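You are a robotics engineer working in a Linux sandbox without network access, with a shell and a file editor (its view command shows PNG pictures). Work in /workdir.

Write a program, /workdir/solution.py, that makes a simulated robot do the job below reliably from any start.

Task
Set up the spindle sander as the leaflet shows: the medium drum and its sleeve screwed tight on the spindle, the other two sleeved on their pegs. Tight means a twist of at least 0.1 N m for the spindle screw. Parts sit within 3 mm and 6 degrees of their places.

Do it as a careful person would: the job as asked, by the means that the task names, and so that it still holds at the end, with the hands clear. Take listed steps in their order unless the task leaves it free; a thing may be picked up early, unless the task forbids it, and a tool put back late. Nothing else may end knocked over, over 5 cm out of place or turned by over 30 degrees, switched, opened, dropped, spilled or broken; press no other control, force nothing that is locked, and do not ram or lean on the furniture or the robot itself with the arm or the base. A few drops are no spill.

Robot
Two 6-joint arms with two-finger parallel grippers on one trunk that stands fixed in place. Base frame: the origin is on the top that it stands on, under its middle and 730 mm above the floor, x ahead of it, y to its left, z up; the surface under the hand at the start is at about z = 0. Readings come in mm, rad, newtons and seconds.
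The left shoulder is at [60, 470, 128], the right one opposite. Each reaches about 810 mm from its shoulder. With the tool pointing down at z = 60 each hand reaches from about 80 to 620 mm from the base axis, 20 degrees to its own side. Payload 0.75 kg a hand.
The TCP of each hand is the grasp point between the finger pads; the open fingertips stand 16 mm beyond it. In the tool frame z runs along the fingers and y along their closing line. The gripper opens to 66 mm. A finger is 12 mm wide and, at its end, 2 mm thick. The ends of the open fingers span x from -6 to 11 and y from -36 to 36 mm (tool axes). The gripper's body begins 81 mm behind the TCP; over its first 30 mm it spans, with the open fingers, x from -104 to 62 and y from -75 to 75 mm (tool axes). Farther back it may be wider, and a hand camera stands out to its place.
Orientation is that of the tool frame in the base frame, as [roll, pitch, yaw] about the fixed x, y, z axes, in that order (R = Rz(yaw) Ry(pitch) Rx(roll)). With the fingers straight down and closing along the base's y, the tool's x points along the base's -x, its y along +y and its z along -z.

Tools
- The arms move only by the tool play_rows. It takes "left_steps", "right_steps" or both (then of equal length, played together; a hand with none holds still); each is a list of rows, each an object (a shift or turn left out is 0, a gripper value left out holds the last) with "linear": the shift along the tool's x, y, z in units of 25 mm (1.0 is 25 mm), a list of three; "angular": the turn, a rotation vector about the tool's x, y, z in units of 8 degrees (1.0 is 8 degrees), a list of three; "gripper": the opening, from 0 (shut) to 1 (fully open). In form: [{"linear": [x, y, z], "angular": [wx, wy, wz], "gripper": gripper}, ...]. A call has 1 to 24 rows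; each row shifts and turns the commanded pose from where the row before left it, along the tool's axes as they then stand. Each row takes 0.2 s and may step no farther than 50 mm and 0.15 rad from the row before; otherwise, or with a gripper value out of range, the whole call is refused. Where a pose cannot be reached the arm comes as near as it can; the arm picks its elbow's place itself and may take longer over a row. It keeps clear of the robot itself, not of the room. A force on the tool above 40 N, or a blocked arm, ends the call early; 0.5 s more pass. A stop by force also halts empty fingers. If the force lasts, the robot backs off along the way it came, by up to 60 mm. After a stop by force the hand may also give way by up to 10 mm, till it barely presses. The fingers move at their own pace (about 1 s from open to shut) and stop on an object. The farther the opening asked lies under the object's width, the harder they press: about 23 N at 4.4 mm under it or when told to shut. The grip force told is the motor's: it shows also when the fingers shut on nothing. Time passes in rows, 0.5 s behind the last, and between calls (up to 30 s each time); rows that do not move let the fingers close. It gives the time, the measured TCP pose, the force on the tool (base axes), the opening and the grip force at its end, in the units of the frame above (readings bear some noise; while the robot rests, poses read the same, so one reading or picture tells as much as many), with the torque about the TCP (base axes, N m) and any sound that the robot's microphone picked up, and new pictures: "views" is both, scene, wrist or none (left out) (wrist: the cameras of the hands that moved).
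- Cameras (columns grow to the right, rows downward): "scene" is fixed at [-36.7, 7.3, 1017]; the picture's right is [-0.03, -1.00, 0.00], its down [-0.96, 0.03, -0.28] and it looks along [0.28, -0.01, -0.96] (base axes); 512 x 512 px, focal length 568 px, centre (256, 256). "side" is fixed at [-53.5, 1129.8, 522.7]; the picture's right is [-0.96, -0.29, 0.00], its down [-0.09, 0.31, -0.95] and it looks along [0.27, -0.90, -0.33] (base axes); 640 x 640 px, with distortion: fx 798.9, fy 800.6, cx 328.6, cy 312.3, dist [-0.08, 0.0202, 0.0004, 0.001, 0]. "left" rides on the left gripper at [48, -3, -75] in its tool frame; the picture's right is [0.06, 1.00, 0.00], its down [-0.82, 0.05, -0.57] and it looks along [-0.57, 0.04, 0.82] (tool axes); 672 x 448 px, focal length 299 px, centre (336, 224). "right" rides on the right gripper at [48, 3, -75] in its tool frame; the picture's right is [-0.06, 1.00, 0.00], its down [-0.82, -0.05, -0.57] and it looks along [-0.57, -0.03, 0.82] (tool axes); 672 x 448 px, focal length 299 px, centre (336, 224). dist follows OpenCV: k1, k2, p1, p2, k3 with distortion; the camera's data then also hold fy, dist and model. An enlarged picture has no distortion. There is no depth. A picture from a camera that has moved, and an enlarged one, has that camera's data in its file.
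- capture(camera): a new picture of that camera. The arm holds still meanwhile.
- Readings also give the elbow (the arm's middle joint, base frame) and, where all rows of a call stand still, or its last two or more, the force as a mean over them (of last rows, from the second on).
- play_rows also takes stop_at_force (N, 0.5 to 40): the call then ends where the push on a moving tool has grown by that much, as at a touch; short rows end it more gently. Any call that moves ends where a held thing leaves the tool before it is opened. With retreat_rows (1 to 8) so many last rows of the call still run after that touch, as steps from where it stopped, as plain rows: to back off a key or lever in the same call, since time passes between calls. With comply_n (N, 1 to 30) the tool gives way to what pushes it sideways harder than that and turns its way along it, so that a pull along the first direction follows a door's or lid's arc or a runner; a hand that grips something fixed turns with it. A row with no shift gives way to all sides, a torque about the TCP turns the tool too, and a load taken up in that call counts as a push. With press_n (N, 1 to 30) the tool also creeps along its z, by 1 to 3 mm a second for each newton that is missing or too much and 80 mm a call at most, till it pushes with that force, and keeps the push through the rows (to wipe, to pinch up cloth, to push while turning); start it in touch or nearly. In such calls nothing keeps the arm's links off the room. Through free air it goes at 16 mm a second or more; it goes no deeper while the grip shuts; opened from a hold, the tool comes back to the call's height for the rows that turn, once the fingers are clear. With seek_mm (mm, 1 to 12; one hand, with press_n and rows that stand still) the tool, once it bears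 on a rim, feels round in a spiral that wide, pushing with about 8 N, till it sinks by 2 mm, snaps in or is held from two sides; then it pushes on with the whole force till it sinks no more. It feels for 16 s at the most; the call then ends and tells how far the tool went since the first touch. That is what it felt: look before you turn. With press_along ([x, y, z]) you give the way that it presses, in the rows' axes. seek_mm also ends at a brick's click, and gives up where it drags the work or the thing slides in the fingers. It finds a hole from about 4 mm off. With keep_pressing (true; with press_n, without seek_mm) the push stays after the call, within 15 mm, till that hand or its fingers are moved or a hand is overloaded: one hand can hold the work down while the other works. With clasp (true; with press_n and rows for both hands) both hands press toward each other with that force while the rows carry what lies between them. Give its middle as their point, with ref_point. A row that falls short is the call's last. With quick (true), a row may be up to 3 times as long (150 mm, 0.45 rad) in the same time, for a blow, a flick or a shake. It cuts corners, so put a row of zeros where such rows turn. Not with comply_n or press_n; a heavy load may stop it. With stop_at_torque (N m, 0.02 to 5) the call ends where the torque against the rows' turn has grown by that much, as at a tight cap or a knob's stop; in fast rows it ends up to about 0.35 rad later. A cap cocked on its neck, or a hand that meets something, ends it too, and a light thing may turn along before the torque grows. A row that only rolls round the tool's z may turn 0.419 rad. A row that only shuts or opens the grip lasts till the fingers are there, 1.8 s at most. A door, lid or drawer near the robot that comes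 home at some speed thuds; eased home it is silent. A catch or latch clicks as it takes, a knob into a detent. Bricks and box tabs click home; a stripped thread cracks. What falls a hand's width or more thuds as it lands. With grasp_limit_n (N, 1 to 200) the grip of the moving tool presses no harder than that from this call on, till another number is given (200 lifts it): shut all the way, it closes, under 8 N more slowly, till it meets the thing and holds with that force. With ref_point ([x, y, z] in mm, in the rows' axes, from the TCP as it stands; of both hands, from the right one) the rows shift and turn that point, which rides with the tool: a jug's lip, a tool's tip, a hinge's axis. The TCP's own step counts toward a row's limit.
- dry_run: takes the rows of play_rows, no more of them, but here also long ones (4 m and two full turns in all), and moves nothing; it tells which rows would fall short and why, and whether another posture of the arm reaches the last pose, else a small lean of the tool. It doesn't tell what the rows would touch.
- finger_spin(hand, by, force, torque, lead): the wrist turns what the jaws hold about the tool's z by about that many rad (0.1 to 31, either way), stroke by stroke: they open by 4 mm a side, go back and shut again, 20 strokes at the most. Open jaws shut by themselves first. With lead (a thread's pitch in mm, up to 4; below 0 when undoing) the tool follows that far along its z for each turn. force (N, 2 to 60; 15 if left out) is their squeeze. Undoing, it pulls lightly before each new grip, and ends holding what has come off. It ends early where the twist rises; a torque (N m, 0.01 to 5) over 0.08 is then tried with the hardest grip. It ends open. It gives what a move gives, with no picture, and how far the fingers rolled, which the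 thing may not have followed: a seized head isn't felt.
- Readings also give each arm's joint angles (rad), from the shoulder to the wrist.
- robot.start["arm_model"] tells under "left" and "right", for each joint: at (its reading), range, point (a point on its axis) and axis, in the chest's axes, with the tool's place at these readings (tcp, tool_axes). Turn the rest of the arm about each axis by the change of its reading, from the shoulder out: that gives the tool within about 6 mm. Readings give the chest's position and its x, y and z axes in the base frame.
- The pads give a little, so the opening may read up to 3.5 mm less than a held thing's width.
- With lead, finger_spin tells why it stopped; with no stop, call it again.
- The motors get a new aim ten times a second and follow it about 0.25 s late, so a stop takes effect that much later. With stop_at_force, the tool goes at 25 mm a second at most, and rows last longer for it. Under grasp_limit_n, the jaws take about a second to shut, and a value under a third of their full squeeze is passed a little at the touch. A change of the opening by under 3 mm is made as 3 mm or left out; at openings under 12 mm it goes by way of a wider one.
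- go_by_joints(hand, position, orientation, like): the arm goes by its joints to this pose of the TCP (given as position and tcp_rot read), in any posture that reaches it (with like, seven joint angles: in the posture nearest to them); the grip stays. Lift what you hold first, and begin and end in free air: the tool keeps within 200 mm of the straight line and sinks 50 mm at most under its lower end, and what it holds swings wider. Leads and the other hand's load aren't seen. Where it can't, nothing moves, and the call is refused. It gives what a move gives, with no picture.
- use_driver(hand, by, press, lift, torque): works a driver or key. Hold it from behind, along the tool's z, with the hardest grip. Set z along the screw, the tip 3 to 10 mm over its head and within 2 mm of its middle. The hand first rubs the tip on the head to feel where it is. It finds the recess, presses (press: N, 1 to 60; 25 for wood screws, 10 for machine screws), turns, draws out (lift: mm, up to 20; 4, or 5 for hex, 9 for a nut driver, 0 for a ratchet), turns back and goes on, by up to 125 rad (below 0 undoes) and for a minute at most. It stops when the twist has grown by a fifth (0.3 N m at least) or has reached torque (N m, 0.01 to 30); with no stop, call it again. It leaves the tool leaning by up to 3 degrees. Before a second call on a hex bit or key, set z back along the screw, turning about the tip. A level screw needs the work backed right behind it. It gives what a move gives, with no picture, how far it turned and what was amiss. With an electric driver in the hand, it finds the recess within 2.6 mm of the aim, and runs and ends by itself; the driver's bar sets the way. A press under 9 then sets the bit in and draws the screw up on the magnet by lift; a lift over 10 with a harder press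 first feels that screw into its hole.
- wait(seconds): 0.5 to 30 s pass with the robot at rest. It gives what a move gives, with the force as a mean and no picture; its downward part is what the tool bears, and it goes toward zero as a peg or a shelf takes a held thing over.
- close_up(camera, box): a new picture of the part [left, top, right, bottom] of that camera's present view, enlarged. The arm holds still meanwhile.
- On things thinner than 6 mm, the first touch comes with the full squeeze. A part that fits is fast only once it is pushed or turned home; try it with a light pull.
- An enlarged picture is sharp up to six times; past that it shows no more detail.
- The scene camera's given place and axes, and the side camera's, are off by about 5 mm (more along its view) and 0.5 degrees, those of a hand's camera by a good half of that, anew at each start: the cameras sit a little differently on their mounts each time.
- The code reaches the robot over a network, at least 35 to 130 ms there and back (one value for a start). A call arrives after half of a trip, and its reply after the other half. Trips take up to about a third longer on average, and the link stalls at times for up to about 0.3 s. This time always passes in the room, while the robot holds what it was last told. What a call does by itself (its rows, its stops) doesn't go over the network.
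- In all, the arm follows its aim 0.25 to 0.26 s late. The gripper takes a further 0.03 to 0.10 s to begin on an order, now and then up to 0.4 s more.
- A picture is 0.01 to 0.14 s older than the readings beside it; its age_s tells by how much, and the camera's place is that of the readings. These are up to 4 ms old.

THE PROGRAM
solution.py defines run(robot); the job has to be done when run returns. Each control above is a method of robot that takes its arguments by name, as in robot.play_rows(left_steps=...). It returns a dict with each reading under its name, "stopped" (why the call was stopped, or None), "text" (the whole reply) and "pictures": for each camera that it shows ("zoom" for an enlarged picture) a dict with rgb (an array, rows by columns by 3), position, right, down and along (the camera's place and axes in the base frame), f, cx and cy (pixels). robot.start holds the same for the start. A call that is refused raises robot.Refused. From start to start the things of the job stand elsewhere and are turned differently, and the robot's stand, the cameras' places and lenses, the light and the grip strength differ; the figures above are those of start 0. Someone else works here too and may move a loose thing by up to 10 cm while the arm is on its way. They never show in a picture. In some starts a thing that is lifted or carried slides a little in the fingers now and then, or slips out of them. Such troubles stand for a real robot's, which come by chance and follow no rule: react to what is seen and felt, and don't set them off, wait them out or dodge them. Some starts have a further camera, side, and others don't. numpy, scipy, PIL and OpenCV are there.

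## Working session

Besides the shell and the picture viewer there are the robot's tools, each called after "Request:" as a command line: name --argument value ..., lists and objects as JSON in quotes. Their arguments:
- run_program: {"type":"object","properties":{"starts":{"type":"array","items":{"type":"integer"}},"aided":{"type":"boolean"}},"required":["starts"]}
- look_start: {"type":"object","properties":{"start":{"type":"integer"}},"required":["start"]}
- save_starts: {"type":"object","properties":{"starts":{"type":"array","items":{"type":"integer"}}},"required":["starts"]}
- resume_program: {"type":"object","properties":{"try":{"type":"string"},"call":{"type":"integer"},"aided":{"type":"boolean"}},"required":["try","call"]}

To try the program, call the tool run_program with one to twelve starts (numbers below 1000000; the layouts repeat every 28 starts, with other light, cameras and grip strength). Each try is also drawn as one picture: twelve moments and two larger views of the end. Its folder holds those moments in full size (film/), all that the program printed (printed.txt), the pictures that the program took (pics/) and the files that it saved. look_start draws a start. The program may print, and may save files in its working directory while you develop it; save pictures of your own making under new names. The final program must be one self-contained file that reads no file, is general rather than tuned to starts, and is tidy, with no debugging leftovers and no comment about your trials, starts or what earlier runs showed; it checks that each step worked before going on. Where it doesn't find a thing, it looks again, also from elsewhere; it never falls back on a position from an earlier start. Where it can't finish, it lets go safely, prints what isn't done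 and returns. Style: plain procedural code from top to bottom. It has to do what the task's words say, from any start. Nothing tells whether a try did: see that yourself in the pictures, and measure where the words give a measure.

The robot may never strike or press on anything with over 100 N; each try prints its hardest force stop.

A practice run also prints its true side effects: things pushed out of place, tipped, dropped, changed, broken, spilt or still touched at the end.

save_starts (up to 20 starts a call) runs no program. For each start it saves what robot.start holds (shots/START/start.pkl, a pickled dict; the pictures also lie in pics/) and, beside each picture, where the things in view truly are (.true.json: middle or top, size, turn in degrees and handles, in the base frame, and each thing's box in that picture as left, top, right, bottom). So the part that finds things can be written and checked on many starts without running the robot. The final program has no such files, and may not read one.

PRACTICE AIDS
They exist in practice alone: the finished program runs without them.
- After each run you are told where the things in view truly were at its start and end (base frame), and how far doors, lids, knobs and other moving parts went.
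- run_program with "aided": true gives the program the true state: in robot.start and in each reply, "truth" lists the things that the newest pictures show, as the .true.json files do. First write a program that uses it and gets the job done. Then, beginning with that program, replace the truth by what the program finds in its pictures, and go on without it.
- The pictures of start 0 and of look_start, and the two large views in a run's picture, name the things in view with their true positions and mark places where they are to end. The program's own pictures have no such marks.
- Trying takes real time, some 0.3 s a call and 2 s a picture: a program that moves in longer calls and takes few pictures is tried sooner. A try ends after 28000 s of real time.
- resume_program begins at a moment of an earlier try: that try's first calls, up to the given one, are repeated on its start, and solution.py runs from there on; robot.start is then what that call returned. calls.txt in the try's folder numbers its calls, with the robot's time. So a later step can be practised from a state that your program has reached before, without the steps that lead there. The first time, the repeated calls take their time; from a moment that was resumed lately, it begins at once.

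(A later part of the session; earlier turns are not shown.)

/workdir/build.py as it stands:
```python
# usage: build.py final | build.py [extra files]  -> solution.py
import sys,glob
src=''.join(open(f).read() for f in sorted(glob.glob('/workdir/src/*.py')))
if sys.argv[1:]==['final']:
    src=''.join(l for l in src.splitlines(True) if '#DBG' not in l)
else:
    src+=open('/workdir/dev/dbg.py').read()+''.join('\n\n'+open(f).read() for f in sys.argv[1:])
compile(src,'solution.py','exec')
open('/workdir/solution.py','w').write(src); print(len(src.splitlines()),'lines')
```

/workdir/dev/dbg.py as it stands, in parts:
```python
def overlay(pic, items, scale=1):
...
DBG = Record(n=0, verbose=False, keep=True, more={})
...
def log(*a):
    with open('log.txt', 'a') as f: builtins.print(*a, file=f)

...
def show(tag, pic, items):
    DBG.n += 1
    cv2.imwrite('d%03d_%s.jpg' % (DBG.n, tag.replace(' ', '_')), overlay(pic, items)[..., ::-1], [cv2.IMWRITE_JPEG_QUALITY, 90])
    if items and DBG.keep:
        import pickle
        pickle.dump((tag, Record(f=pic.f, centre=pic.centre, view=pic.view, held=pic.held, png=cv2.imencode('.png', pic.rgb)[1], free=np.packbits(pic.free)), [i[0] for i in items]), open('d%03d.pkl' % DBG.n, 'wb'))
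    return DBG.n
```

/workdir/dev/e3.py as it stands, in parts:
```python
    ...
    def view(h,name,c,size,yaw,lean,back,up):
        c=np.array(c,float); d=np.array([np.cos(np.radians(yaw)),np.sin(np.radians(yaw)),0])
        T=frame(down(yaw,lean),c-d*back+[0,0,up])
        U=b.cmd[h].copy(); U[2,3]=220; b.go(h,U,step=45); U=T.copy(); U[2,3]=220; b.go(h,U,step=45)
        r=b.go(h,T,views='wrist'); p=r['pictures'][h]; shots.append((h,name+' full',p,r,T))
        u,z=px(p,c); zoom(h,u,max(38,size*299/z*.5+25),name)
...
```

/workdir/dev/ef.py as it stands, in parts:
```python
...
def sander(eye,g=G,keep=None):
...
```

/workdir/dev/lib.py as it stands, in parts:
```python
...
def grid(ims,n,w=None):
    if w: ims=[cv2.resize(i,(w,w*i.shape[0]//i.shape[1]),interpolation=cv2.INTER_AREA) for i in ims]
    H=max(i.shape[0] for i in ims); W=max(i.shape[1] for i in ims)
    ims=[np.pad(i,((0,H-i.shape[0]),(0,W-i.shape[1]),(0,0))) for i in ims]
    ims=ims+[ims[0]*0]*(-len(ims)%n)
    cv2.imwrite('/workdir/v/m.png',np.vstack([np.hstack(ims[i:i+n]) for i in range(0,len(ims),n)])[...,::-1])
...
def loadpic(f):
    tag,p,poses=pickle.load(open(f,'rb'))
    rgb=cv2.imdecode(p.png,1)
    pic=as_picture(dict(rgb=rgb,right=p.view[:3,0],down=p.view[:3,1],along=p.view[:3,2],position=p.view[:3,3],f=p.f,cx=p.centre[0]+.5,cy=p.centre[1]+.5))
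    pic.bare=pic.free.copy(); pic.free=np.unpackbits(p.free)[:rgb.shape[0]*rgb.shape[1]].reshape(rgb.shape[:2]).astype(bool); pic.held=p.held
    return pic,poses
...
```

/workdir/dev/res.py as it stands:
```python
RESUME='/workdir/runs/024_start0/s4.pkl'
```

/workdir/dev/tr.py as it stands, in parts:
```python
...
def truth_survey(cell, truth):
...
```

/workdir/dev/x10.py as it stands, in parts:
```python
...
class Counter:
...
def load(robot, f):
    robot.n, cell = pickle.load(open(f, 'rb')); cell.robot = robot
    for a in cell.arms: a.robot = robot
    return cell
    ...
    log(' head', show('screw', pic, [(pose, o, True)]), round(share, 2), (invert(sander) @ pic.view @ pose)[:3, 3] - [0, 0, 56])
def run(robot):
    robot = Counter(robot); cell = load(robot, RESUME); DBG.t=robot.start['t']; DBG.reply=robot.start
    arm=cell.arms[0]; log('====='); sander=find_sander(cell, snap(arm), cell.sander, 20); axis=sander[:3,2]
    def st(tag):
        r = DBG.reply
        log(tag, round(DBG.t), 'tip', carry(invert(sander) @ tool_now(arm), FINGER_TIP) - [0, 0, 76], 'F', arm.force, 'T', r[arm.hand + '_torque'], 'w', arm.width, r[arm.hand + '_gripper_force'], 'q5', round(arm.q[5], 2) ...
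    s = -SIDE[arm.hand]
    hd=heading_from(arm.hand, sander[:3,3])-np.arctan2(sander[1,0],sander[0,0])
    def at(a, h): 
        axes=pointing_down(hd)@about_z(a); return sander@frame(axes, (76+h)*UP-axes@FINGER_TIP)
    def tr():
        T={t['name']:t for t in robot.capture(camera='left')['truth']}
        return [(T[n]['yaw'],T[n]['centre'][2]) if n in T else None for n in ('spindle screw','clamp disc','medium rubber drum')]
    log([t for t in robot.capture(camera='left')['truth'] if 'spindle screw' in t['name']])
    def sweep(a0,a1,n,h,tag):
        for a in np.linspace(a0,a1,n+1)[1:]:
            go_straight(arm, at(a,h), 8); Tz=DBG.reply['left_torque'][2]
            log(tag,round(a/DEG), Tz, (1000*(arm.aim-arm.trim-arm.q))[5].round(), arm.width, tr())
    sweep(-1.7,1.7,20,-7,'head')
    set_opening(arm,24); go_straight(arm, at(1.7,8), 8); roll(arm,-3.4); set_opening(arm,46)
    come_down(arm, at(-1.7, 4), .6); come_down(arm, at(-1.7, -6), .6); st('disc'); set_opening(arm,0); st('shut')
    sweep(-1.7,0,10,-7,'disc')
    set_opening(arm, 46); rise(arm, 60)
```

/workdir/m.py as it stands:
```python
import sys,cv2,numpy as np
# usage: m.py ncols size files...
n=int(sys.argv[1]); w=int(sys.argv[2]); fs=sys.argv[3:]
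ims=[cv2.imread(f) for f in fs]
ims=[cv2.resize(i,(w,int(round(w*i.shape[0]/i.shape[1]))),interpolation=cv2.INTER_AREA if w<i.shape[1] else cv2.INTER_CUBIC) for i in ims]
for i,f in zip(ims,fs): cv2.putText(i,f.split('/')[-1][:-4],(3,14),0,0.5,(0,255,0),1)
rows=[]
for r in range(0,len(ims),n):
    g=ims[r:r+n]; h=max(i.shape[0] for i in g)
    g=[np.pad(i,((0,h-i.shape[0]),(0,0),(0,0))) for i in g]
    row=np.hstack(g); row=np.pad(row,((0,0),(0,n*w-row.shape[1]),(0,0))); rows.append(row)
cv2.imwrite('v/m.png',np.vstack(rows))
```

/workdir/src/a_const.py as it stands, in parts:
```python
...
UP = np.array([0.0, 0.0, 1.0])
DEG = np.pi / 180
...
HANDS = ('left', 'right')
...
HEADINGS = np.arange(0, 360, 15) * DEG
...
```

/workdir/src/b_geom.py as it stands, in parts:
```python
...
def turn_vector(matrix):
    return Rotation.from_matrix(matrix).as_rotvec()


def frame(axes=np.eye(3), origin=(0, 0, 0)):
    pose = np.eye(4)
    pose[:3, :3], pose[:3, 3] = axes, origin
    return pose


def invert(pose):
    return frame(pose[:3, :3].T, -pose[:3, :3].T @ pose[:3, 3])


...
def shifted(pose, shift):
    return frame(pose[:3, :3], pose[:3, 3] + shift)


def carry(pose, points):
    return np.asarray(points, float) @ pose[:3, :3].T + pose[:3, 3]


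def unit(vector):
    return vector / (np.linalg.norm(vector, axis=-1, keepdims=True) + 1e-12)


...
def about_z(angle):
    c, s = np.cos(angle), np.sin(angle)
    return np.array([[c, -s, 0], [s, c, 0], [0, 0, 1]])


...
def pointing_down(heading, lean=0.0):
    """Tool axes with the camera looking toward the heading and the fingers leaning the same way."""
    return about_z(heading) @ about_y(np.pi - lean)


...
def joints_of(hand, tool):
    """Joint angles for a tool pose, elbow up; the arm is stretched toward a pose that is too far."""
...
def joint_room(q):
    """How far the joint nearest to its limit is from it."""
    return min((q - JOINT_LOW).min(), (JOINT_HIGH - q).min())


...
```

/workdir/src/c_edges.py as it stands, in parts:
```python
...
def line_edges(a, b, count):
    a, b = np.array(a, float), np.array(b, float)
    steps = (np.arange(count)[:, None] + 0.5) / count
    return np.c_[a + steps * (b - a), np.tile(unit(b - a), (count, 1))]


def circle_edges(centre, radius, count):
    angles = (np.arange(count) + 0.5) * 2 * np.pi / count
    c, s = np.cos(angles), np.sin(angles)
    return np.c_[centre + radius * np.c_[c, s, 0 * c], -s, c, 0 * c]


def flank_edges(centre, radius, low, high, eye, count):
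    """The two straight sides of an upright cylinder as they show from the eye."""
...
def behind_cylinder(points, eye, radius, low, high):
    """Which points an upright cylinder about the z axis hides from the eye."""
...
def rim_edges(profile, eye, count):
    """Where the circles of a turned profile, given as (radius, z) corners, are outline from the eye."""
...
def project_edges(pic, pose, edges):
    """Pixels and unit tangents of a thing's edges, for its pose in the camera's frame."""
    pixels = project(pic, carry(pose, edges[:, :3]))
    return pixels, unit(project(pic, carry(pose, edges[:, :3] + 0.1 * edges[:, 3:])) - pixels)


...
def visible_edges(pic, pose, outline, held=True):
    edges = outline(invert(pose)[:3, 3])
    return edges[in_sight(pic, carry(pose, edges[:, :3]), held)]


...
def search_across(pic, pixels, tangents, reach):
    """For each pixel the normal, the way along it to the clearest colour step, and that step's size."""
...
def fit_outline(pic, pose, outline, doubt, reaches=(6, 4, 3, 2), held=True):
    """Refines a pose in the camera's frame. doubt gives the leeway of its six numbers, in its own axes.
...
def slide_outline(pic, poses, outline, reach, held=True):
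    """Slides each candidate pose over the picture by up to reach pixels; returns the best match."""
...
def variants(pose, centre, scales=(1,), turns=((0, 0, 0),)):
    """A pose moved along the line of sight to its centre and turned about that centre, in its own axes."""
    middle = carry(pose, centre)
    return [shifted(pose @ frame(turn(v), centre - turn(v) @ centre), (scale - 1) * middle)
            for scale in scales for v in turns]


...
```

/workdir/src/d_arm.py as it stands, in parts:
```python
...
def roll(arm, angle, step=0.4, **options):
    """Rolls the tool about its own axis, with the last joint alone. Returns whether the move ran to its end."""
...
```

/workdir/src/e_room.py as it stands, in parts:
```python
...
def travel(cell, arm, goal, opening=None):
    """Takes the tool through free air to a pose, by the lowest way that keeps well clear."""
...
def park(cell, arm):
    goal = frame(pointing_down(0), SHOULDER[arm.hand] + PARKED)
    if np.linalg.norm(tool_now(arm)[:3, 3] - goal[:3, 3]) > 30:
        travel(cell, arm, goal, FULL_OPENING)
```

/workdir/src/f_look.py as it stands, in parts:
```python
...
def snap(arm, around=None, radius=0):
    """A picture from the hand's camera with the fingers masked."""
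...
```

```bash
cd /workdir && ./lg | grep -v "  sander" | cut -c1-420
```

```text
=====
 sander 1 0.99 90 [-0.1 1.34 1.36] [-0.16 -0.08 -0.]
[{'name': 'spindle screw', 'centre': [280.0, 9.0, 150.0], 'size': [11.0, 11.0, 24.0], 'yaw': -162.0, 'tilt': 0, 'foot_top_z': [138.0, 162.0]}]
head -88 0.09 -1.0 9.7 [(-171.0, 150.0), (36.0, 154.0), (135.0, 114.0)]
head -78 0.08 3.0 9.7 [(179.0, 150.0), (36.0, 154.0), (135.0, 114.0)]
head -68 0.04 -3.0 9.7 [(170.0, 150.0), (36.0, 154.0), (135.0, 114.0)]
head -58 0.08 3.0 9.7 [(160.0, 150.0), (36.0, 154.0), (135.0, 114.0)]
head -49 0.06 -2.0 9.7 [(150.0, 150.0), (36.0, 154.0), (135.0, 114.0)]
head -39 0.05 3.0 9.7 [(140.0, 150.0), (36.0, 154.0), (135.0, 114.0)]
head -29 0.06 -4.0 9.7 [(131.0, 150.0), (36.0, 154.0), (135.0, 114.0)]
head -19 0.06 -6.0 9.7 [(121.0, 150.0), (36.0, 154.0), (135.0, 114.0)]
head -10 0.07 -5.0 9.7 [(112.0, 150.0), (36.0, 153.0), (135.0, 114.0)]
head 0 0.08 -5.0 9.7 [(102.0, 150.0), (36.0, 153.0), (135.0, 114.0)]
head 10 0.11 -3.0 9.7 [(92.0, 150.0), (36.0, 153.0), (135.0, 114.0)]
head 19 0.1 -4.0 9.7 [(83.0, 150.0), (35.0, 153.0), (135.0, 114.0)]
head 29 0.08 -9.0 9.7 [(74.0, 150.0), (35.0, 153.0), (134.0, 114.0)]
head 39 0.12 -7.0 9.7 [(65.0, 150.0), (35.0, 153.0), (134.0, 114.0)]
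head 49 0.1 -9.0 9.7 [(56.0, 150.0), (35.0, 153.0), (134.0, 114.0)]
head 58 0.09 -11.0 9.7 [(48.0, 150.0), (34.0, 153.0), (134.0, 114.0)]
head 68 0.1 -8.0 9.7 [(42.0, 150.0), (34.0, 153.0), (133.0, 114.0)]
head 78 0.12 -8.0 9.7 [(39.0, 150.0), (33.0, 153.0), (133.0, 114.0)]
head 88 0.11 -9.0 9.7 [(39.0, 150.0), (33.0, 153.0), (133.0, 114.0)]
head 97 0.14 -11.0 9.7 [(38.0, 150.0), (33.0, 153.0), (133.0, 114.0)]
disc 646 tip [0.29 -0.1 -6.06] F [2.5 -7.2 0.5] T [0.04, -0.01, 0.0] w 45.7 0.0 q5 1.66 lag [-0. 2. -3. -0. 3. -1.] 
shut 648 tip [0.13 -0.18 -6.75] F [2.4 -6.8 -0.6] T [0.05, 0.0, 0.02] w 33.5 23.4 q5 1.65 lag [-0. 3. -7. -0. 6. 2.] 
disc -88 0.25 -8.0 33.1 [(38.0, 150.0), (32.0, 153.0), (132.0, 114.0)]
disc -78 0.3 -10.0 33.1 [(38.0, 150.0), (31.0, 153.0), (131.0, 114.0)]
disc -68 0.25 -10.0 33.1 [(37.0, 150.0), (29.0, 153.0), (130.0, 114.0)]
disc -58 0.36 -11.0 33.1 [(36.0, 150.0), (27.0, 153.0), (128.0, 114.0)]
disc -49 0.43 -13.0 32.8 [(36.0, 150.0), (26.0, 153.0), (127.0, 114.0)]
disc -39 0.42 -16.0 31.7 [(35.0, 150.0), (25.0, 154.0), (126.0, 114.0)]
disc -29 0.27 -15.0 29.2 [(36.0, 150.0), (24.0, 153.0), (126.0, 114.0)]
disc -19 0.18 -6.0 23.8 [(37.0, 150.0), (26.0, 153.0), (127.0, 114.0)]
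STOP 663.2 left stopped in row 3 (left hand): the held thing left the tool; the commanded pose is now the measured one
disc -10 -0.08 16.0 0.0 [(39.0, 150.0), (28.0, 153.0), (129.0, 114.0)]
disc 0 0.06 2.0 0.0 [(39.0, 150.0), (28.0, 153.0), (129.0, 114.0)]
```

```bash
cd /workdir
python3 - <<'EOF'
import json,glob
for i in range(28):
    fs=glob.glob(f'shots/{i}/pics/*scene.true.json'); T=json.load(open(fs[0]))
    T=T if isinstance(T,list) else T.get('things',T)
    if i==0:
        for t in T:
            if any(k in t['name'] for k in('driver','bar','block')): print(t)
    b=[t for t in T if 'way bar' in t['name']]; d=[t for t in T if t['name']=='electric cross screwdriver']; s=[t for t in T if t['name']=='spindle sander'][0]
    import numpy as np
    o=np.array(s['centre'][:2])-47.5*np.array([np.cos(np.radians(s['yaw'])),np.sin(np.radians(s['yaw']))])
    print(i,[ {k:v for k,v in t.items() if k in('slid','slide','at','position','joint')} or list(t.values())[-2] for t in b],[(t['centre'][:2],t['yaw']) for t in d],'spindle',o.round(),'dL',round(np.hypot(*(o-[60,470]))),'dR',round(np.hypot(*(o-[60,-470]))))
EOF
```

```text
{'name': 'electric cross screwdriver', 'centre': [424.0, -374.0, 171.0], 'size': [42.0, 42.0, 134.0], 'yaw': -89.0, 'tilt': 0, 'foot_top_z': [104.0, 238.0], 'box': [464, 90, 512, 141]}
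{'name': 'way bar (green end pushed in: it drives in; red: o', 'centre': [420.0, -374.0, 120.0], 'moves': 'slides', 'axis': [-1.0, -0.01, -0.01], 'now': 5.0, 'shut_open': [-5.0, 5.0]}
{'name': 'electric cross screwdriver shaft', 'centre': [425.0, -374.0, 67.0], 'moves': 'turns', 'axis': [-0.01, 0.0, 1.0], 'pivot': [425.0, -374.0, 18.0], 'now': -0.0, 'shut_open': [0.0, 360.0]}
{'name': 'tool block', 'centre': [425.0, -374.0, 47.0], 'size': [105.0, 70.0, 70.0], 'yaw': -89.0, 'tilt': 0, 'foot_top_z': [12.0, 82.0], 'box': [421, 138, 492, 181]}
0 [5.0] [([424.0, -374.0], -89.0)] spindle [280.   8.] dL 511 dR 527
1 [[-5.0, 5.0]] [([419.0, -318.0], -90.0)] spindle [171.  97.] dL 389 dR 577
2 [5.0] [([474.0, -318.0], -85.0)] spindle [213. -30.] dL 523 dR 466
3 [[-5.0, 5.0]] [([436.0, -370.0], -92.0)] spindle [239.  84.] dL 426 dR 582
4 [[-5.0, 5.0]] [([459.0, -337.0], -90.0)] spindle [201. -15.] dL 505 dR 476
5 [[-5.0, 5.0]] [([437.0, -386.0], -90.0)] spindle [296.  -2.] dL 528 dR 524
6 [[-5.0, 5.0]] [([430.0, -342.0], -90.0)] spindle [168.  21.] dL 461 dR 503
7 [[-5.0, 5.0]] [([430.0, -284.0], -90.0)] spindle [291. 100.] dL 436 dR 615
8 [5.0] [([487.0, -382.0], -89.0)] spindle [342.   0.] dL 548 dR 549
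9 [5.0] [([437.0, -305.0], -90.0)] spindle [298.  80.] dL 456 dR 600
10 [[-5.0, 5.0]] [([487.0, -354.0], -90.0)] spindle [273.  59.] dL 463 dR 570
11 [5.0] [([432.0, -427.0], -88.0)] spindle [ 176. -136.] dL 617 dR 353
12 [[-5.0, 5.0]] [([463.0, -369.0], -90.0)] spindle [326.  16.] dL 526 dR 554
13 [[-5.0, 5.0]] [([439.0, -384.0], -94.0)] spindle [ 220. -130.] dL 621 dR 376
14 [5.0] [([480.0, -422.0], -90.0)] spindle [343. -36.] dL 579 dR 519
15 [[-5.0, 5.0]] [([417.0, -337.0], -90.0)] spindle [183.  98.] dL 391 dR 582
16 [5.0] [([424.0, -415.0], -89.0)] spindle [185.   1.] dL 485 dR 488
17 [[-5.0, 5.0]] [([490.0, -307.0], -90.0)] spindle [351.  78.] dL 489 dR 620
18 [5.0] [([471.0, -362.0], -89.0)] spindle [279. -81.] dL 593 dR 446
19 [5.0] [([433.0, -378.0], -91.0)] spindle [206. -97.] dL 585 dR 401
20 [[-5.0, 5.0]] [([461.0, -353.0], -89.0)] spindle [436.  22.] dL 585 dR 619
21 [[-5.0, 5.0]] [([437.0, -422.0], -89.0)] spindle [174. -21.] dL 504 dR 463
22 [[-5.0, 5.0]] [([433.0, -370.0], -89.0)] spindle [285.  11.] dL 511 dR 532
23 [[-5.0, 5.0]] [([468.0, -324.0], -89.0)] spindle [ 203. -142.] dL 629 dR 357
24 [5.0] [([484.0, -404.0], -87.0)] spindle [323. -28.] dL 563 dR 514
25 [5.0] [([448.0, -333.0], -91.0)] spindle [236. -74.] dL 572 dR 434
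26 [5.0] [([457.0, -350.0], -88.0)] spindle [ 227. -291.] dL 779 dR 244
27 [] [([482.0, -341.0], -85.0)] spindle [275. -13.] dL 529 dR 505
```

```bash
cd /workdir && python3 - <<'EOF'
import json,glob
for i in range(28):
    r=set()
    for f in glob.glob(f'shots/{i}/pics/*.true.json'):
        T=json.load(open(f)); T=T if isinstance(T,list) else T.get('things',T)
        r|={t['now'] for t in T if 'way bar' in t['name']}
    print(i,r,end='; ')
EOF
python3 - <<'EOF'
s=open('/workdir/dev/x9.py').read()
a=s.index("def run(robot)")
s=s[:a]+'''def run(robot):
    robot = Counter(robot); cell = load(robot, RESUME); DBG.t=robot.start['t']; DBG.reply=robot.start; log('=====')
    left,arm=cell.arms; park(cell,left)
    D=np.array([424.,-374,0]); 
    for hd,lean,back,z in ((10,35,130,260),(-25,50,130,190),(50,50,130,190),(10,0,60,300)):
        axes=pointing_down(hd*DEG,lean*DEG); goal=frame(axes,D+z*UP-back*np.array([np.cos(hd*DEG),np.sin(hd*DEG),0]))
        log(joints_of('right',goal),joint_room(joints_of('right',goal)))
        if joint_room(joints_of('right',goal))<0: continue
        travel(cell,arm,goal,66); pic=snap(arm); show('drv',pic,[(np.eye(4),lambda e:np.zeros((1,6)),True)])
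        for h in (200,120):
            pic=snap(arm,carry(invert(pic.view),D+h*UP),60); show('drv',pic,[(np.eye(4),lambda e:np.zeros((1,6)),True)])
    park(cell,arm)
    import pickle
    for cam,box in (('side',[280,170,360,280]),('scene',[440,80,512,180])):
        cv2.imwrite(cam+'.png',robot.close_up(camera=cam,box=box)['pictures']['zoom']['rgb'][...,::-1])
'''
open('/workdir/dev/x10.py','w').write(s)
EOF
cd /workdir; echo "RESUME='/workdir/runs/019_start0/screw.pkl'" > dev/res.py; python3 build.py dev/res.py dev/x10.py
```

```text
0 {5.0}; 1 {5.0}; 2 {5.0}; 3 {5.0}; 4 {5.0}; 5 {5.0}; 6 {5.0}; 7 {5.0}; 8 {5.0}; 9 {5.0}; 10 {5.0}; 11 {5.0}; 12 {5.0}; 13 {5.0}; 14 {5.0}; 15 {5.0}; 16 {5.0}; 17 {5.0}; 18 {5.0}; 19 {5.0}; 20 {5.0}; 21 {5.0}; 22 {5.0}; 23 {5.0}; 24 {5.0}; 25 {5.0}; 26 {5.0}; 27 set(); 1531 lines
```

Request:
resume_program --try "019_start0" --call 286

```text
start 0: the program ran to its end; ended at 473 s after 24 calls; force stops 0; side effects: none; picture: runs/028_start0/film.png
truly, at the start (base frame, mm): spindle sander middle [281.0, -39.0, 82.0], turned -89.0 degrees; bottom washer middle [354.0, 155.0, 23.0], turned -89.0 degrees; medium rubber drum middle [425.0, -25.0, 47.0], turned 12.0 degrees; medium sanding sleeve middle [309.0, 324.0, 47.0], turned -42.0 degrees; small rubber drum middle [164.0, -151.0, 47.0], turned 176.0 degrees; small sanding sleeve middle [293.0, -229.0, 47.0], turned 69.0 degrees; large rubber drum middle [180.0, -250.0, 47.0], turned 97.0 degrees; large sanding sleeve middle [416.0, -250.0, 47.0], turned -121.0 degrees; throat ring middle [347.0, 240.0, 26.0], turned -89.0 degrees; clamp disc middle [267.0, -320.0, 17.0], turned 31.0 degrees; spindle screw middle [266.0, 268.0, 16.0], turned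 11.0 degrees; spindle sander board middle [321.0, -36.0, 12.0], turned -89.0 degrees; electric cross screwdriver middle [424.0, -374.0, 171.0], turned -89.0 degrees; way bar (green end pushed in: it drives in; red: o middle [420.0, -374.0, 120.0], slid to 5.0 (shut -5.0, open 5.0); electric cross screwdriver shaft middle [425.0, -374.0, 67.0], turned to -0.0 degrees (shut 0.0, open 360.0); tool block middle [425.0, -374.0, 47.0], turned -89.0 degrees
truly, at the end (base frame, mm): spindle sander middle [281.0, -39.0, 82.0], turned -89.0 degrees; medium rubber drum middle [281.0, 9.0, 114.0], turned 59.0 degrees; medium sanding sleeve middle [281.0, 9.0, 114.0], turned -76.0 degrees; small rubber drum middle [164.0, -151.0, 47.0], turned 176.0 degrees; small sanding sleeve middle [293.0, -229.0, 47.0], turned 69.0 degrees; large rubber drum middle [180.0, -250.0, 47.0], turned 97.0 degrees; large sanding sleeve middle [416.0, -250.0, 47.0], turned -121.0 degrees; throat ring middle [280.0, 9.0, 78.0], turned -106.0 degrees; clamp disc middle [281.0, 9.0, 154.0], turned -61.0 degrees; spindle screw middle [280.0, 9.0, 156.0], turned 33.0 degrees; electric cross screwdriver middle [424.0, -373.0, 171.0], turned -90.0 degrees; way bar (green end pushed in: it drives in; red: o middle [420.0, -374.0, 120.0], slid to 5.0 (shut -5.0, open 5.0); electric cross screwdriver shaft middle [425.0, -374.0, 67.0], turned to 0.4 degrees (shut 0.0, open 360.0); tool block middle [425.0, -374.0, 47.0], turned -89.0 degrees
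truly, parts that move: way bar (green end pushed in: it drives in; red: o slides from -5 (shut) to 5 (open) mm: 5 at the start, 5 to 5 on the way, 5 at the end; electric cross screwdriver shaft turns from 0 (shut) to 360 (open) degrees: -0 at the start, -0 to 0.4 on the way, 0.4 at the end
```

```bash
cd /workdir && ./lg | cut -c1-200; d=$(ls -d runs/* | tail -1); python3 m.py 3 600 $d/d*_drv.jpg $d/side.png $d/scene.png; ls $d
```

```text
=====
travel left 0 0 10.9 [31. 277.]
[0.41 -0.76 2.21 -0.15 1.1 0.26] 0.43911553788217117
travel right 0 0 66.3 [183. 91.]
[1.11 -0.32 2.28 -0.92 1.31 1.86] 0.5236422128751608
travel right 0 0 53.4 [91. 90.]
[-0.59 -0.4 2.34 0.93 1.25 -1.8] 0.458208336559792
travel right 0 3 5.9 [90. 84.]
[0.27 -0.12 1.46 -0. 1.8 0.1] 0.3249309879199189
travel right 0 0 12.2 [84. 53.]
travel right 0 0 37.2 [53. 183.]
calls.txt
d001.pkl
d001_drv.jpg
d002.pkl
d002_drv.jpg
d003.pkl
d003_drv.jpg
d004.pkl
d004_drv.jpg
d005.pkl
d005_drv.jpg
d006.pkl
d006_drv.jpg
d007.pkl
d007_drv.jpg
d008.pkl
d008_drv.jpg
d009.pkl
d009_drv.jpg
d010.pkl
d010_drv.jpg
d011.pkl
d011_drv.jpg
d012.pkl
d012_drv.jpg
film
film.png
log.txt
pics
printed.txt
scene.png
side.png
solution.py
```

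```bash
cd /workdir && d=runs/028_start0; python3 m.py 3 560 $d/d001_drv.jpg $d/d002_drv.jpg $d/d003_drv.jpg $d/d004_drv.jpg $d/d006_drv.jpg $d/d008_drv.jpg $d/d009_drv.jpg $d/d010_drv.jpg $d/side.png
```

```text
(no output)
```

View /workdir/v/m.png

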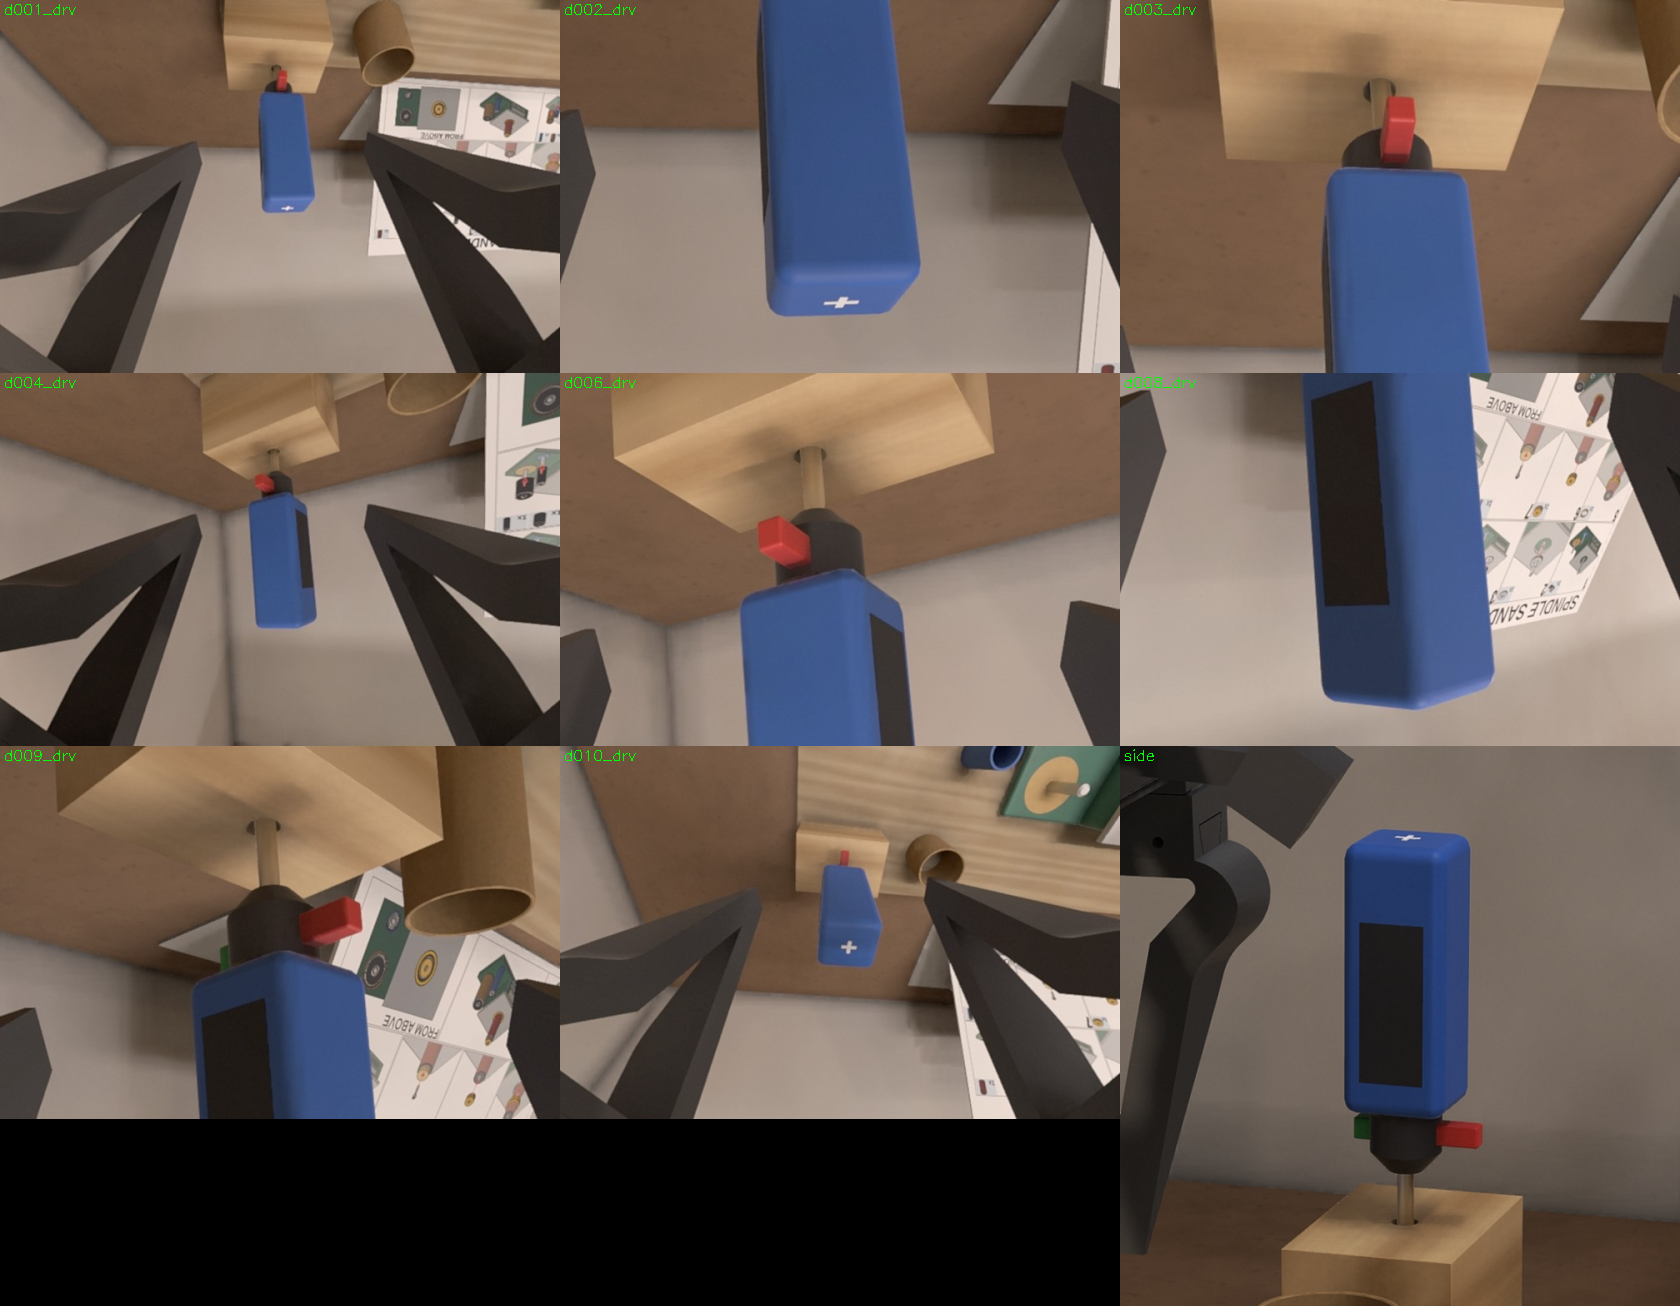

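```bash
cd /workdir
cat > dev/k2.py <<'EOF'
exec(open('/workdir/dev/lib.py').read())
exec(open('/workdir/dev/tr.py').read().split('def save_scene')[0])
def truth(i):
    T={}
    for f in glob.glob(f'/workdir/shots/{i}/pics/*.true.json'):
        t=json.load(open(f)); t=t if isinstance(t,list) else t.get('things',t)
        T.update({x['name']:x for x in t})
    return T
def mkcell(i):
    T=truth(i); cell=Record(arms=[Record(hand=h) for h in HANDS],fitted=[],parts={},leaflet=None); truth_survey(cell,list(T.values())); return cell,T
if __name__=='__main__':
  for i in range(28):
    cell,T=mkcell(i); d=T['electric cross screwdriver']; D=frame(about_z((d['yaw']+90)*DEG),[*d['centre'][:2],18])
    out=[]
    for lean in (-60,-70,-80):
      for hd in (90,-90):
        ax=pointing_down((hd+180)*DEG,lean*DEG); g=frame(ax,185*UP-ax@[3,0,6])
        r=min(joint_room(joints_of('right',shifted(D@g,h*UP))) for h in (0,50,100))
        out.append('%d/%d %.2f'%(lean,hd,r))
      best=max((min(joint_room(joints_of('right',cell.sander@frame(about_z(h),(0,0,76+z))@g)) for z in (-10,40)),round(h/DEG)) for h in HEADINGS)
      out.append('S%.2f |'%best[0])
    print(i,*out)
EOF
python3 dev/k2.py
```

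```text
0 -60/90 0.38 -60/-90 -0.01 S0.71 | -70/90 0.35 -70/-90 -0.04 S0.75 | -80/90 0.31 -80/-90 -0.07 S0.75 |
1 -60/90 0.52 -60/-90 -0.15 S0.52 | -70/90 0.50 -70/-90 -0.18 S0.64 | -80/90 0.47 -80/-90 -0.20 S0.60 |
2 -60/90 0.42 -60/-90 -0.09 S0.82 | -70/90 0.42 -70/-90 -0.09 S0.77 | -80/90 0.39 -80/-90 -0.09 S0.78 |
3 -60/90 0.43 -60/-90 -0.06 S0.57 | -70/90 0.41 -70/-90 -0.09 S0.57 | -80/90 0.37 -80/-90 -0.11 S0.64 |
4 -60/90 0.47 -60/-90 -0.11 S0.85 | -70/90 0.46 -70/-90 -0.13 S0.81 | -80/90 0.43 -80/-90 -0.14 S0.81 |
5 -60/90 0.36 -60/-90 0.00 S0.71 | -70/90 0.34 -70/-90 -0.03 S0.77 | -80/90 0.31 -80/-90 -0.05 S0.76 |
6 -60/90 0.47 -60/-90 -0.10 S0.76 | -70/90 0.45 -70/-90 -0.12 S0.76 | -80/90 0.41 -80/-90 -0.14 S0.80 |
7 -60/90 0.60 -60/-90 -0.24 S0.40 | -70/90 0.59 -70/-90 -0.25 S0.43 | -80/90 0.56 -80/-90 -0.26 S0.62 |
8 -60/90 0.35 -60/-90 -0.00 S0.66 | -70/90 0.34 -70/-90 -0.01 S0.75 | -80/90 0.32 -80/-90 -0.02 S0.84 |
9 -60/90 0.55 -60/-90 -0.19 S0.47 | -70/90 0.54 -70/-90 -0.20 S0.56 | -80/90 0.50 -80/-90 -0.21 S0.64 |
10 -60/90 0.42 -60/-90 -0.09 S0.63 | -70/90 0.42 -70/-90 -0.09 S0.61 | -80/90 0.39 -80/-90 -0.09 S0.78 |
11 -60/90 0.24 -60/-90 0.12 S0.78 | -70/90 0.22 -70/-90 0.09 S0.74 | -80/90 0.18 -80/-90 0.05 S0.63 |
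12 -60/90 0.40 -60/-90 -0.04 S0.65 | -70/90 0.38 -70/-90 -0.05 S0.71 | -80/90 0.35 -80/-90 -0.07 S0.79 |
13 -60/90 0.43 -60/-90 -0.06 S0.73 | -70/90 0.41 -70/-90 -0.09 S0.77 | -80/90 0.37 -80/-90 -0.11 S0.74 |
14 -60/90 0.28 -60/-90 0.08 S0.74 | -70/90 0.27 -70/-90 0.06 S0.82 | -80/90 0.24 -80/-90 0.04 S0.90 |
15 -60/90 0.48 -60/-90 -0.11 S0.58 | -70/90 0.46 -70/-90 -0.14 S0.58 | -80/90 0.42 -80/-90 -0.16 S0.74 |
16 -60/90 0.28 -60/-90 0.07 S0.73 | -70/90 0.26 -70/-90 0.04 S0.81 | -80/90 0.22 -80/-90 0.01 S0.84 |
17 -60/90 0.52 -60/-90 -0.24 S0.29 | -70/90 0.52 -70/-90 -0.22 S0.50 | -80/90 0.50 -80/-90 -0.17 S0.49 |
18 -60/90 0.40 -60/-90 -0.04 S0.80 | -70/90 0.38 -70/-90 -0.05 S0.75 | -80/90 0.36 -80/-90 -0.07 S0.76 |
19 -60/90 0.40 -60/-90 -0.03 S0.73 | -70/90 0.37 -70/-90 -0.06 S0.77 | -80/90 0.34 -80/-90 -0.09 S0.79 |
20 -60/90 0.42 -60/-90 -0.06 S0.38 | -70/90 0.40 -70/-90 -0.07 S0.41 | -80/90 0.38 -80/-90 -0.09 S0.60 |
21 -60/90 0.27 -60/-90 0.09 S0.83 | -70/90 0.24 -70/-90 0.06 S0.86 | -80/90 0.21 -80/-90 0.03 S0.87 |
22 -60/90 0.39 -60/-90 -0.02 S0.69 | -70/90 0.36 -70/-90 -0.05 S0.75 | -80/90 0.33 -80/-90 -0.07 S0.74 |
23 -60/90 0.48 -60/-90 -0.14 S0.80 | -70/90 0.47 -70/-90 -0.14 S0.73 | -80/90 0.44 -80/-90 -0.14 S0.63 |
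24 -60/90 0.27 -60/-90 0.08 S0.77 | -70/90 0.26 -70/-90 0.07 S0.83 | -80/90 0.24 -80/-90 0.06 S0.88 |
25 -60/90 0.50 -60/-90 -0.14 S0.83 | -70/90 0.48 -70/-90 -0.15 S0.86 | -80/90 0.45 -80/-90 -0.16 S0.88 |
26 -60/90 0.41 -60/-90 -0.05 S0.43 | -70/90 0.40 -70/-90 -0.07 S0.40 | -80/90 0.37 -80/-90 -0.08 S0.39 |
27 -60/90 0.37 -60/-90 -0.03 S0.77 | -70/90 0.36 -70/-90 -0.03 S0.78 | -80/90 0.34 -80/-90 -0.04 S0.82 |
```

```bash
cd /workdir && cat > dev/h5.py <<'EOF'
exec(open('/workdir/dev/lib.py').read())
names='hx hy rc top low nose nose_low cone cone_r shaft px p0 p1 hole'.split()
P0=np.array([17.,17,4,220,113,13,95,86,6,3.1,12,125,187,4.6])
def edges_of(P,eye):
    hx,hy,rc,top,low,nose,nlow,cone,cr,shaft,px,p0,p1,hole=P
    cs=[(sx*(hx-rc),sy*(hy-rc)) for sx in (-1,1) for sy in (-1,1)]
    fl=np.vstack([flank_edges(c,rc,low+rc,top-rc,eye,16) for c in cs]).reshape(8,16,6)
    d=fl[:,0,:2]-eye[:2]; a=np.arctan2(np.cross(-eye[:2],d),d@-eye[:2])
    E=[fl[a.argmin()],fl[a.argmax()]]
    # end silhouettes
    for z,s in ((top-rc,1),(low+rc,-1)):
        for n in ([1,0,0],[-1,0,0],[0,1,0],[0,-1,0]):
            n=np.array(n,float); t=np.cross(UP,n); c=n*(np.array([hx,hy,0])-rc)+z*UP
            u,v=(eye-c)@n,(eye-c)[2]*s
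            if u*v<0:
                m=unit(abs(v)*n+abs(u)*s*UP); c=c+rc*m; E.append(line_edges(c-t*(hx-rc),c+t*(hx-rc),8))
    sy=np.sign(eye[1])
    if abs(eye[1])>hy+30:
        C=np.array([[-px,sy*hy,p0],[px,sy*hy,p0],[px,sy*hy,p1],[-px,sy*hy,p1]]); E+=[line_edges(a,b,10) for a,b in zip(C,np.roll(C,1,0))]
    L=np.vstack([flank_edges((0,0),nose,nlow,low,eye,6),flank_edges((0,0),shaft,64,cone,eye,10),rim_edges([(0,cone),(cr,cone),(nose,nlow),(nose,low)],eye,40),circle_edges([0,0,64],hole,20)])
    L=L[~behind_cylinder(L[:,:3],eye,hx+2,low,top)&~behind_cylinder(L[:,:3],eye,nose-.3,nlow,low)]
    return np.vstack(E+[L])
if __name__=='__main__':
  pics=[loadpic('runs/028_start0/d%03d.pkl'%n)[0] for n in (2,3,5,6,8,9,4,7)]
  D=frame(about_z(.5*DEG),[424.5,-373.5,18]); P=P0.copy()
  poses=[]
  for p in pics:
    g=invert(p.view)@D; poses.append(slide_outline(p,variants(g,np.array([0,0,150.]),(.97,1,1.03)),lambda e:edges_of(P,e),40))
  for it in range(6):
    r=max(3,10-2*it)
    poses=[fit_outline(p,g@frame(origin=150*UP),lambda e:edges_of(P,e+150*UP)-[0,0,150,0,0,0],[.5,.5,.5,.003,.003,.01],(r,r))[0]@frame(origin=-150*UP) for p,g in zip(pics,poses)]
    for k in range(len(P)):
        ds=np.linspace(-1,1,13)*(3 if it<3 else 1); sc=[]
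        for d in ds:
            Q=P.copy(); Q[k]+=d; t=0
            for p,g in zip(pics,poses):
                e=visible_edges(p,g,lambda e:edges_of(Q,e)); 
                if len(e)<3: continue
                px,tt=project_edges(p,g,e); nn,o,s=search_across(p,px,tt,3); t+=(np.exp(-o**2/3.)*np.minimum(s,20)).mean()
            sc.append(t-.01*abs(d))
        P[k]+=ds[np.argmax(sc)]
    print(dict(zip(names,P.round(1).tolist())))
  for p,g in zip(pics,poses): print((invert(D)@p.view@g)[:3]@[0,0,150,1], turn_vector((invert(D)@p.view@g)[:3,:3])/DEG)
  grid([overlay(p,[(g,lambda e:edges_of(P,e),True)]) for p,g in zip(pics[:6],poses)],3,600)
EOF
python3 dev/h5.py 2>&1 | grep -v Deprec | tail -12
```

```text
{'hx': 17.0, 'hy': 17.0, 'rc': 4.0, 'top': 220.0, 'low': 112.5, 'nose': 13.5, 'nose_low': 97.0, 'cone': 86.0, 'cone_r': 6.0, 'shaft': 3.1, 'px': 13.0, 'p0': 125.0, 'p1': 189.5, 'hole': 4.1}
{'hx': 16.8, 'hy': 17.0, 'rc': 4.0, 'top': 220.0, 'low': 112.5, 'nose': 13.5, 'nose_low': 96.8, 'cone': 86.0, 'cone_r': 6.2, 'shaft': 3.1, 'px': 13.2, 'p0': 125.0, 'p1': 189.5, 'hole': 4.1}
{'hx': 16.8, 'hy': 17.0, 'rc': 4.0, 'top': 220.0, 'low': 112.5, 'nose': 13.5, 'nose_low': 96.8, 'cone': 86.2, 'cone_r': 6.2, 'shaft': 3.1, 'px': 13.2, 'p0': 125.0, 'p1': 189.5, 'hole': 4.1}
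{'hx': 16.8, 'hy': 17.0, 'rc': 4.0, 'top': 220.0, 'low': 112.5, 'nose': 13.5, 'nose_low': 97.0, 'cone': 86.2, 'cone_r': 6.2, 'shaft': 3.1, 'px': 13.2, 'p0': 125.0, 'p1': 189.5, 'hole': 4.1}
[  1.36  -8.38 149.98] [-0.7  -0.08 -0.92]
[  4.65  -6.13 139.94] [ 0.84 -0.37 -0.4 ]
[ -1.9   -2.36 151.49] [-0.88 -0.02  0.05]
[ -6.29  -0.68 153.41] [-0.62 -0.04 -0.48]
[  2.36  -6.54 154.35] [-0.95 -0.97 -0.57]
[ -2.75  -8.   155.05] [0.17 0.21 0.68]
[ -2.48  -2.89 151.45] [-1.46  0.85 -0.94]
[ -2.31  -8.32 154.62] [ 0.45  0.39 -0.6 ]
```

View /workdir/v/m.png

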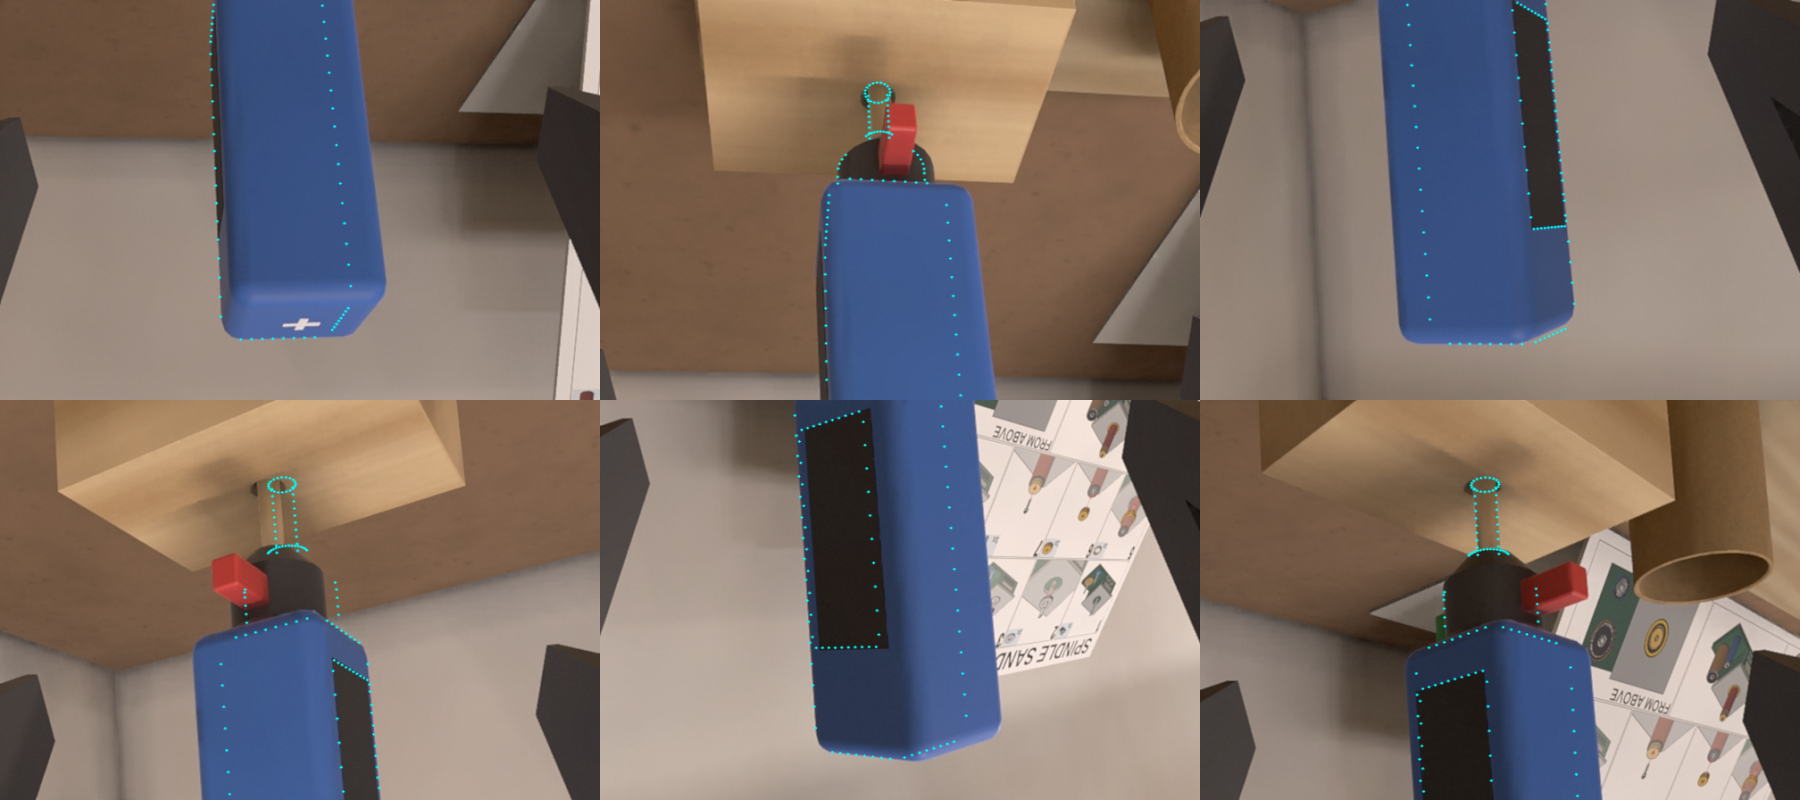

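```bash
cd /workdir && sed -i 's/P0=np.array(.*/P0=np.array([21.,21,5,220,113,14,95,86,6,3.1,14,125,187,4.6])/' dev/h5.py && python3 dev/h5.py 2>&1 | grep -v Deprec | tail -10
```

```text
{'hx': 20.8, 'hy': 21.0, 'rc': 5.2, 'top': 220.0, 'low': 112.8, 'nose': 14.3, 'nose_low': 94.5, 'cone': 86.0, 'cone_r': 6.2, 'shaft': 3.4, 'px': 13.8, 'p0': 125.0, 'p1': 190.0, 'hole': 4.8}
{'hx': 20.8, 'hy': 21.0, 'rc': 5.2, 'top': 220.0, 'low': 112.7, 'nose': 14.3, 'nose_low': 94.5, 'cone': 86.0, 'cone_r': 6.2, 'shaft': 3.4, 'px': 13.8, 'p0': 125.0, 'p1': 190.0, 'hole': 4.9}
[ -1.83  -4.23 149.97] [-0.69 -0.2  -1.49]
[ -5.29  -4.86 151.17] [-0.6  -0.6  -0.05]
[ -2.16  -7.   151.02] [-0.81  0.06 -2.54]
[ -1.81  -7.22 149.68] [-0.78  0.16 -2.61]
[ -0.97  -2.64 154.42] [-0.7  -1.24  0.82]
[ -2.14  -4.45 153.48] [-0.24 -1.26 -0.03]
[ -2.83  -6.87 150.83] [-0.55  0.43 -3.02]
[ -1.94  -4.57 153.59] [-0.93 -0.73  0.4 ]
```

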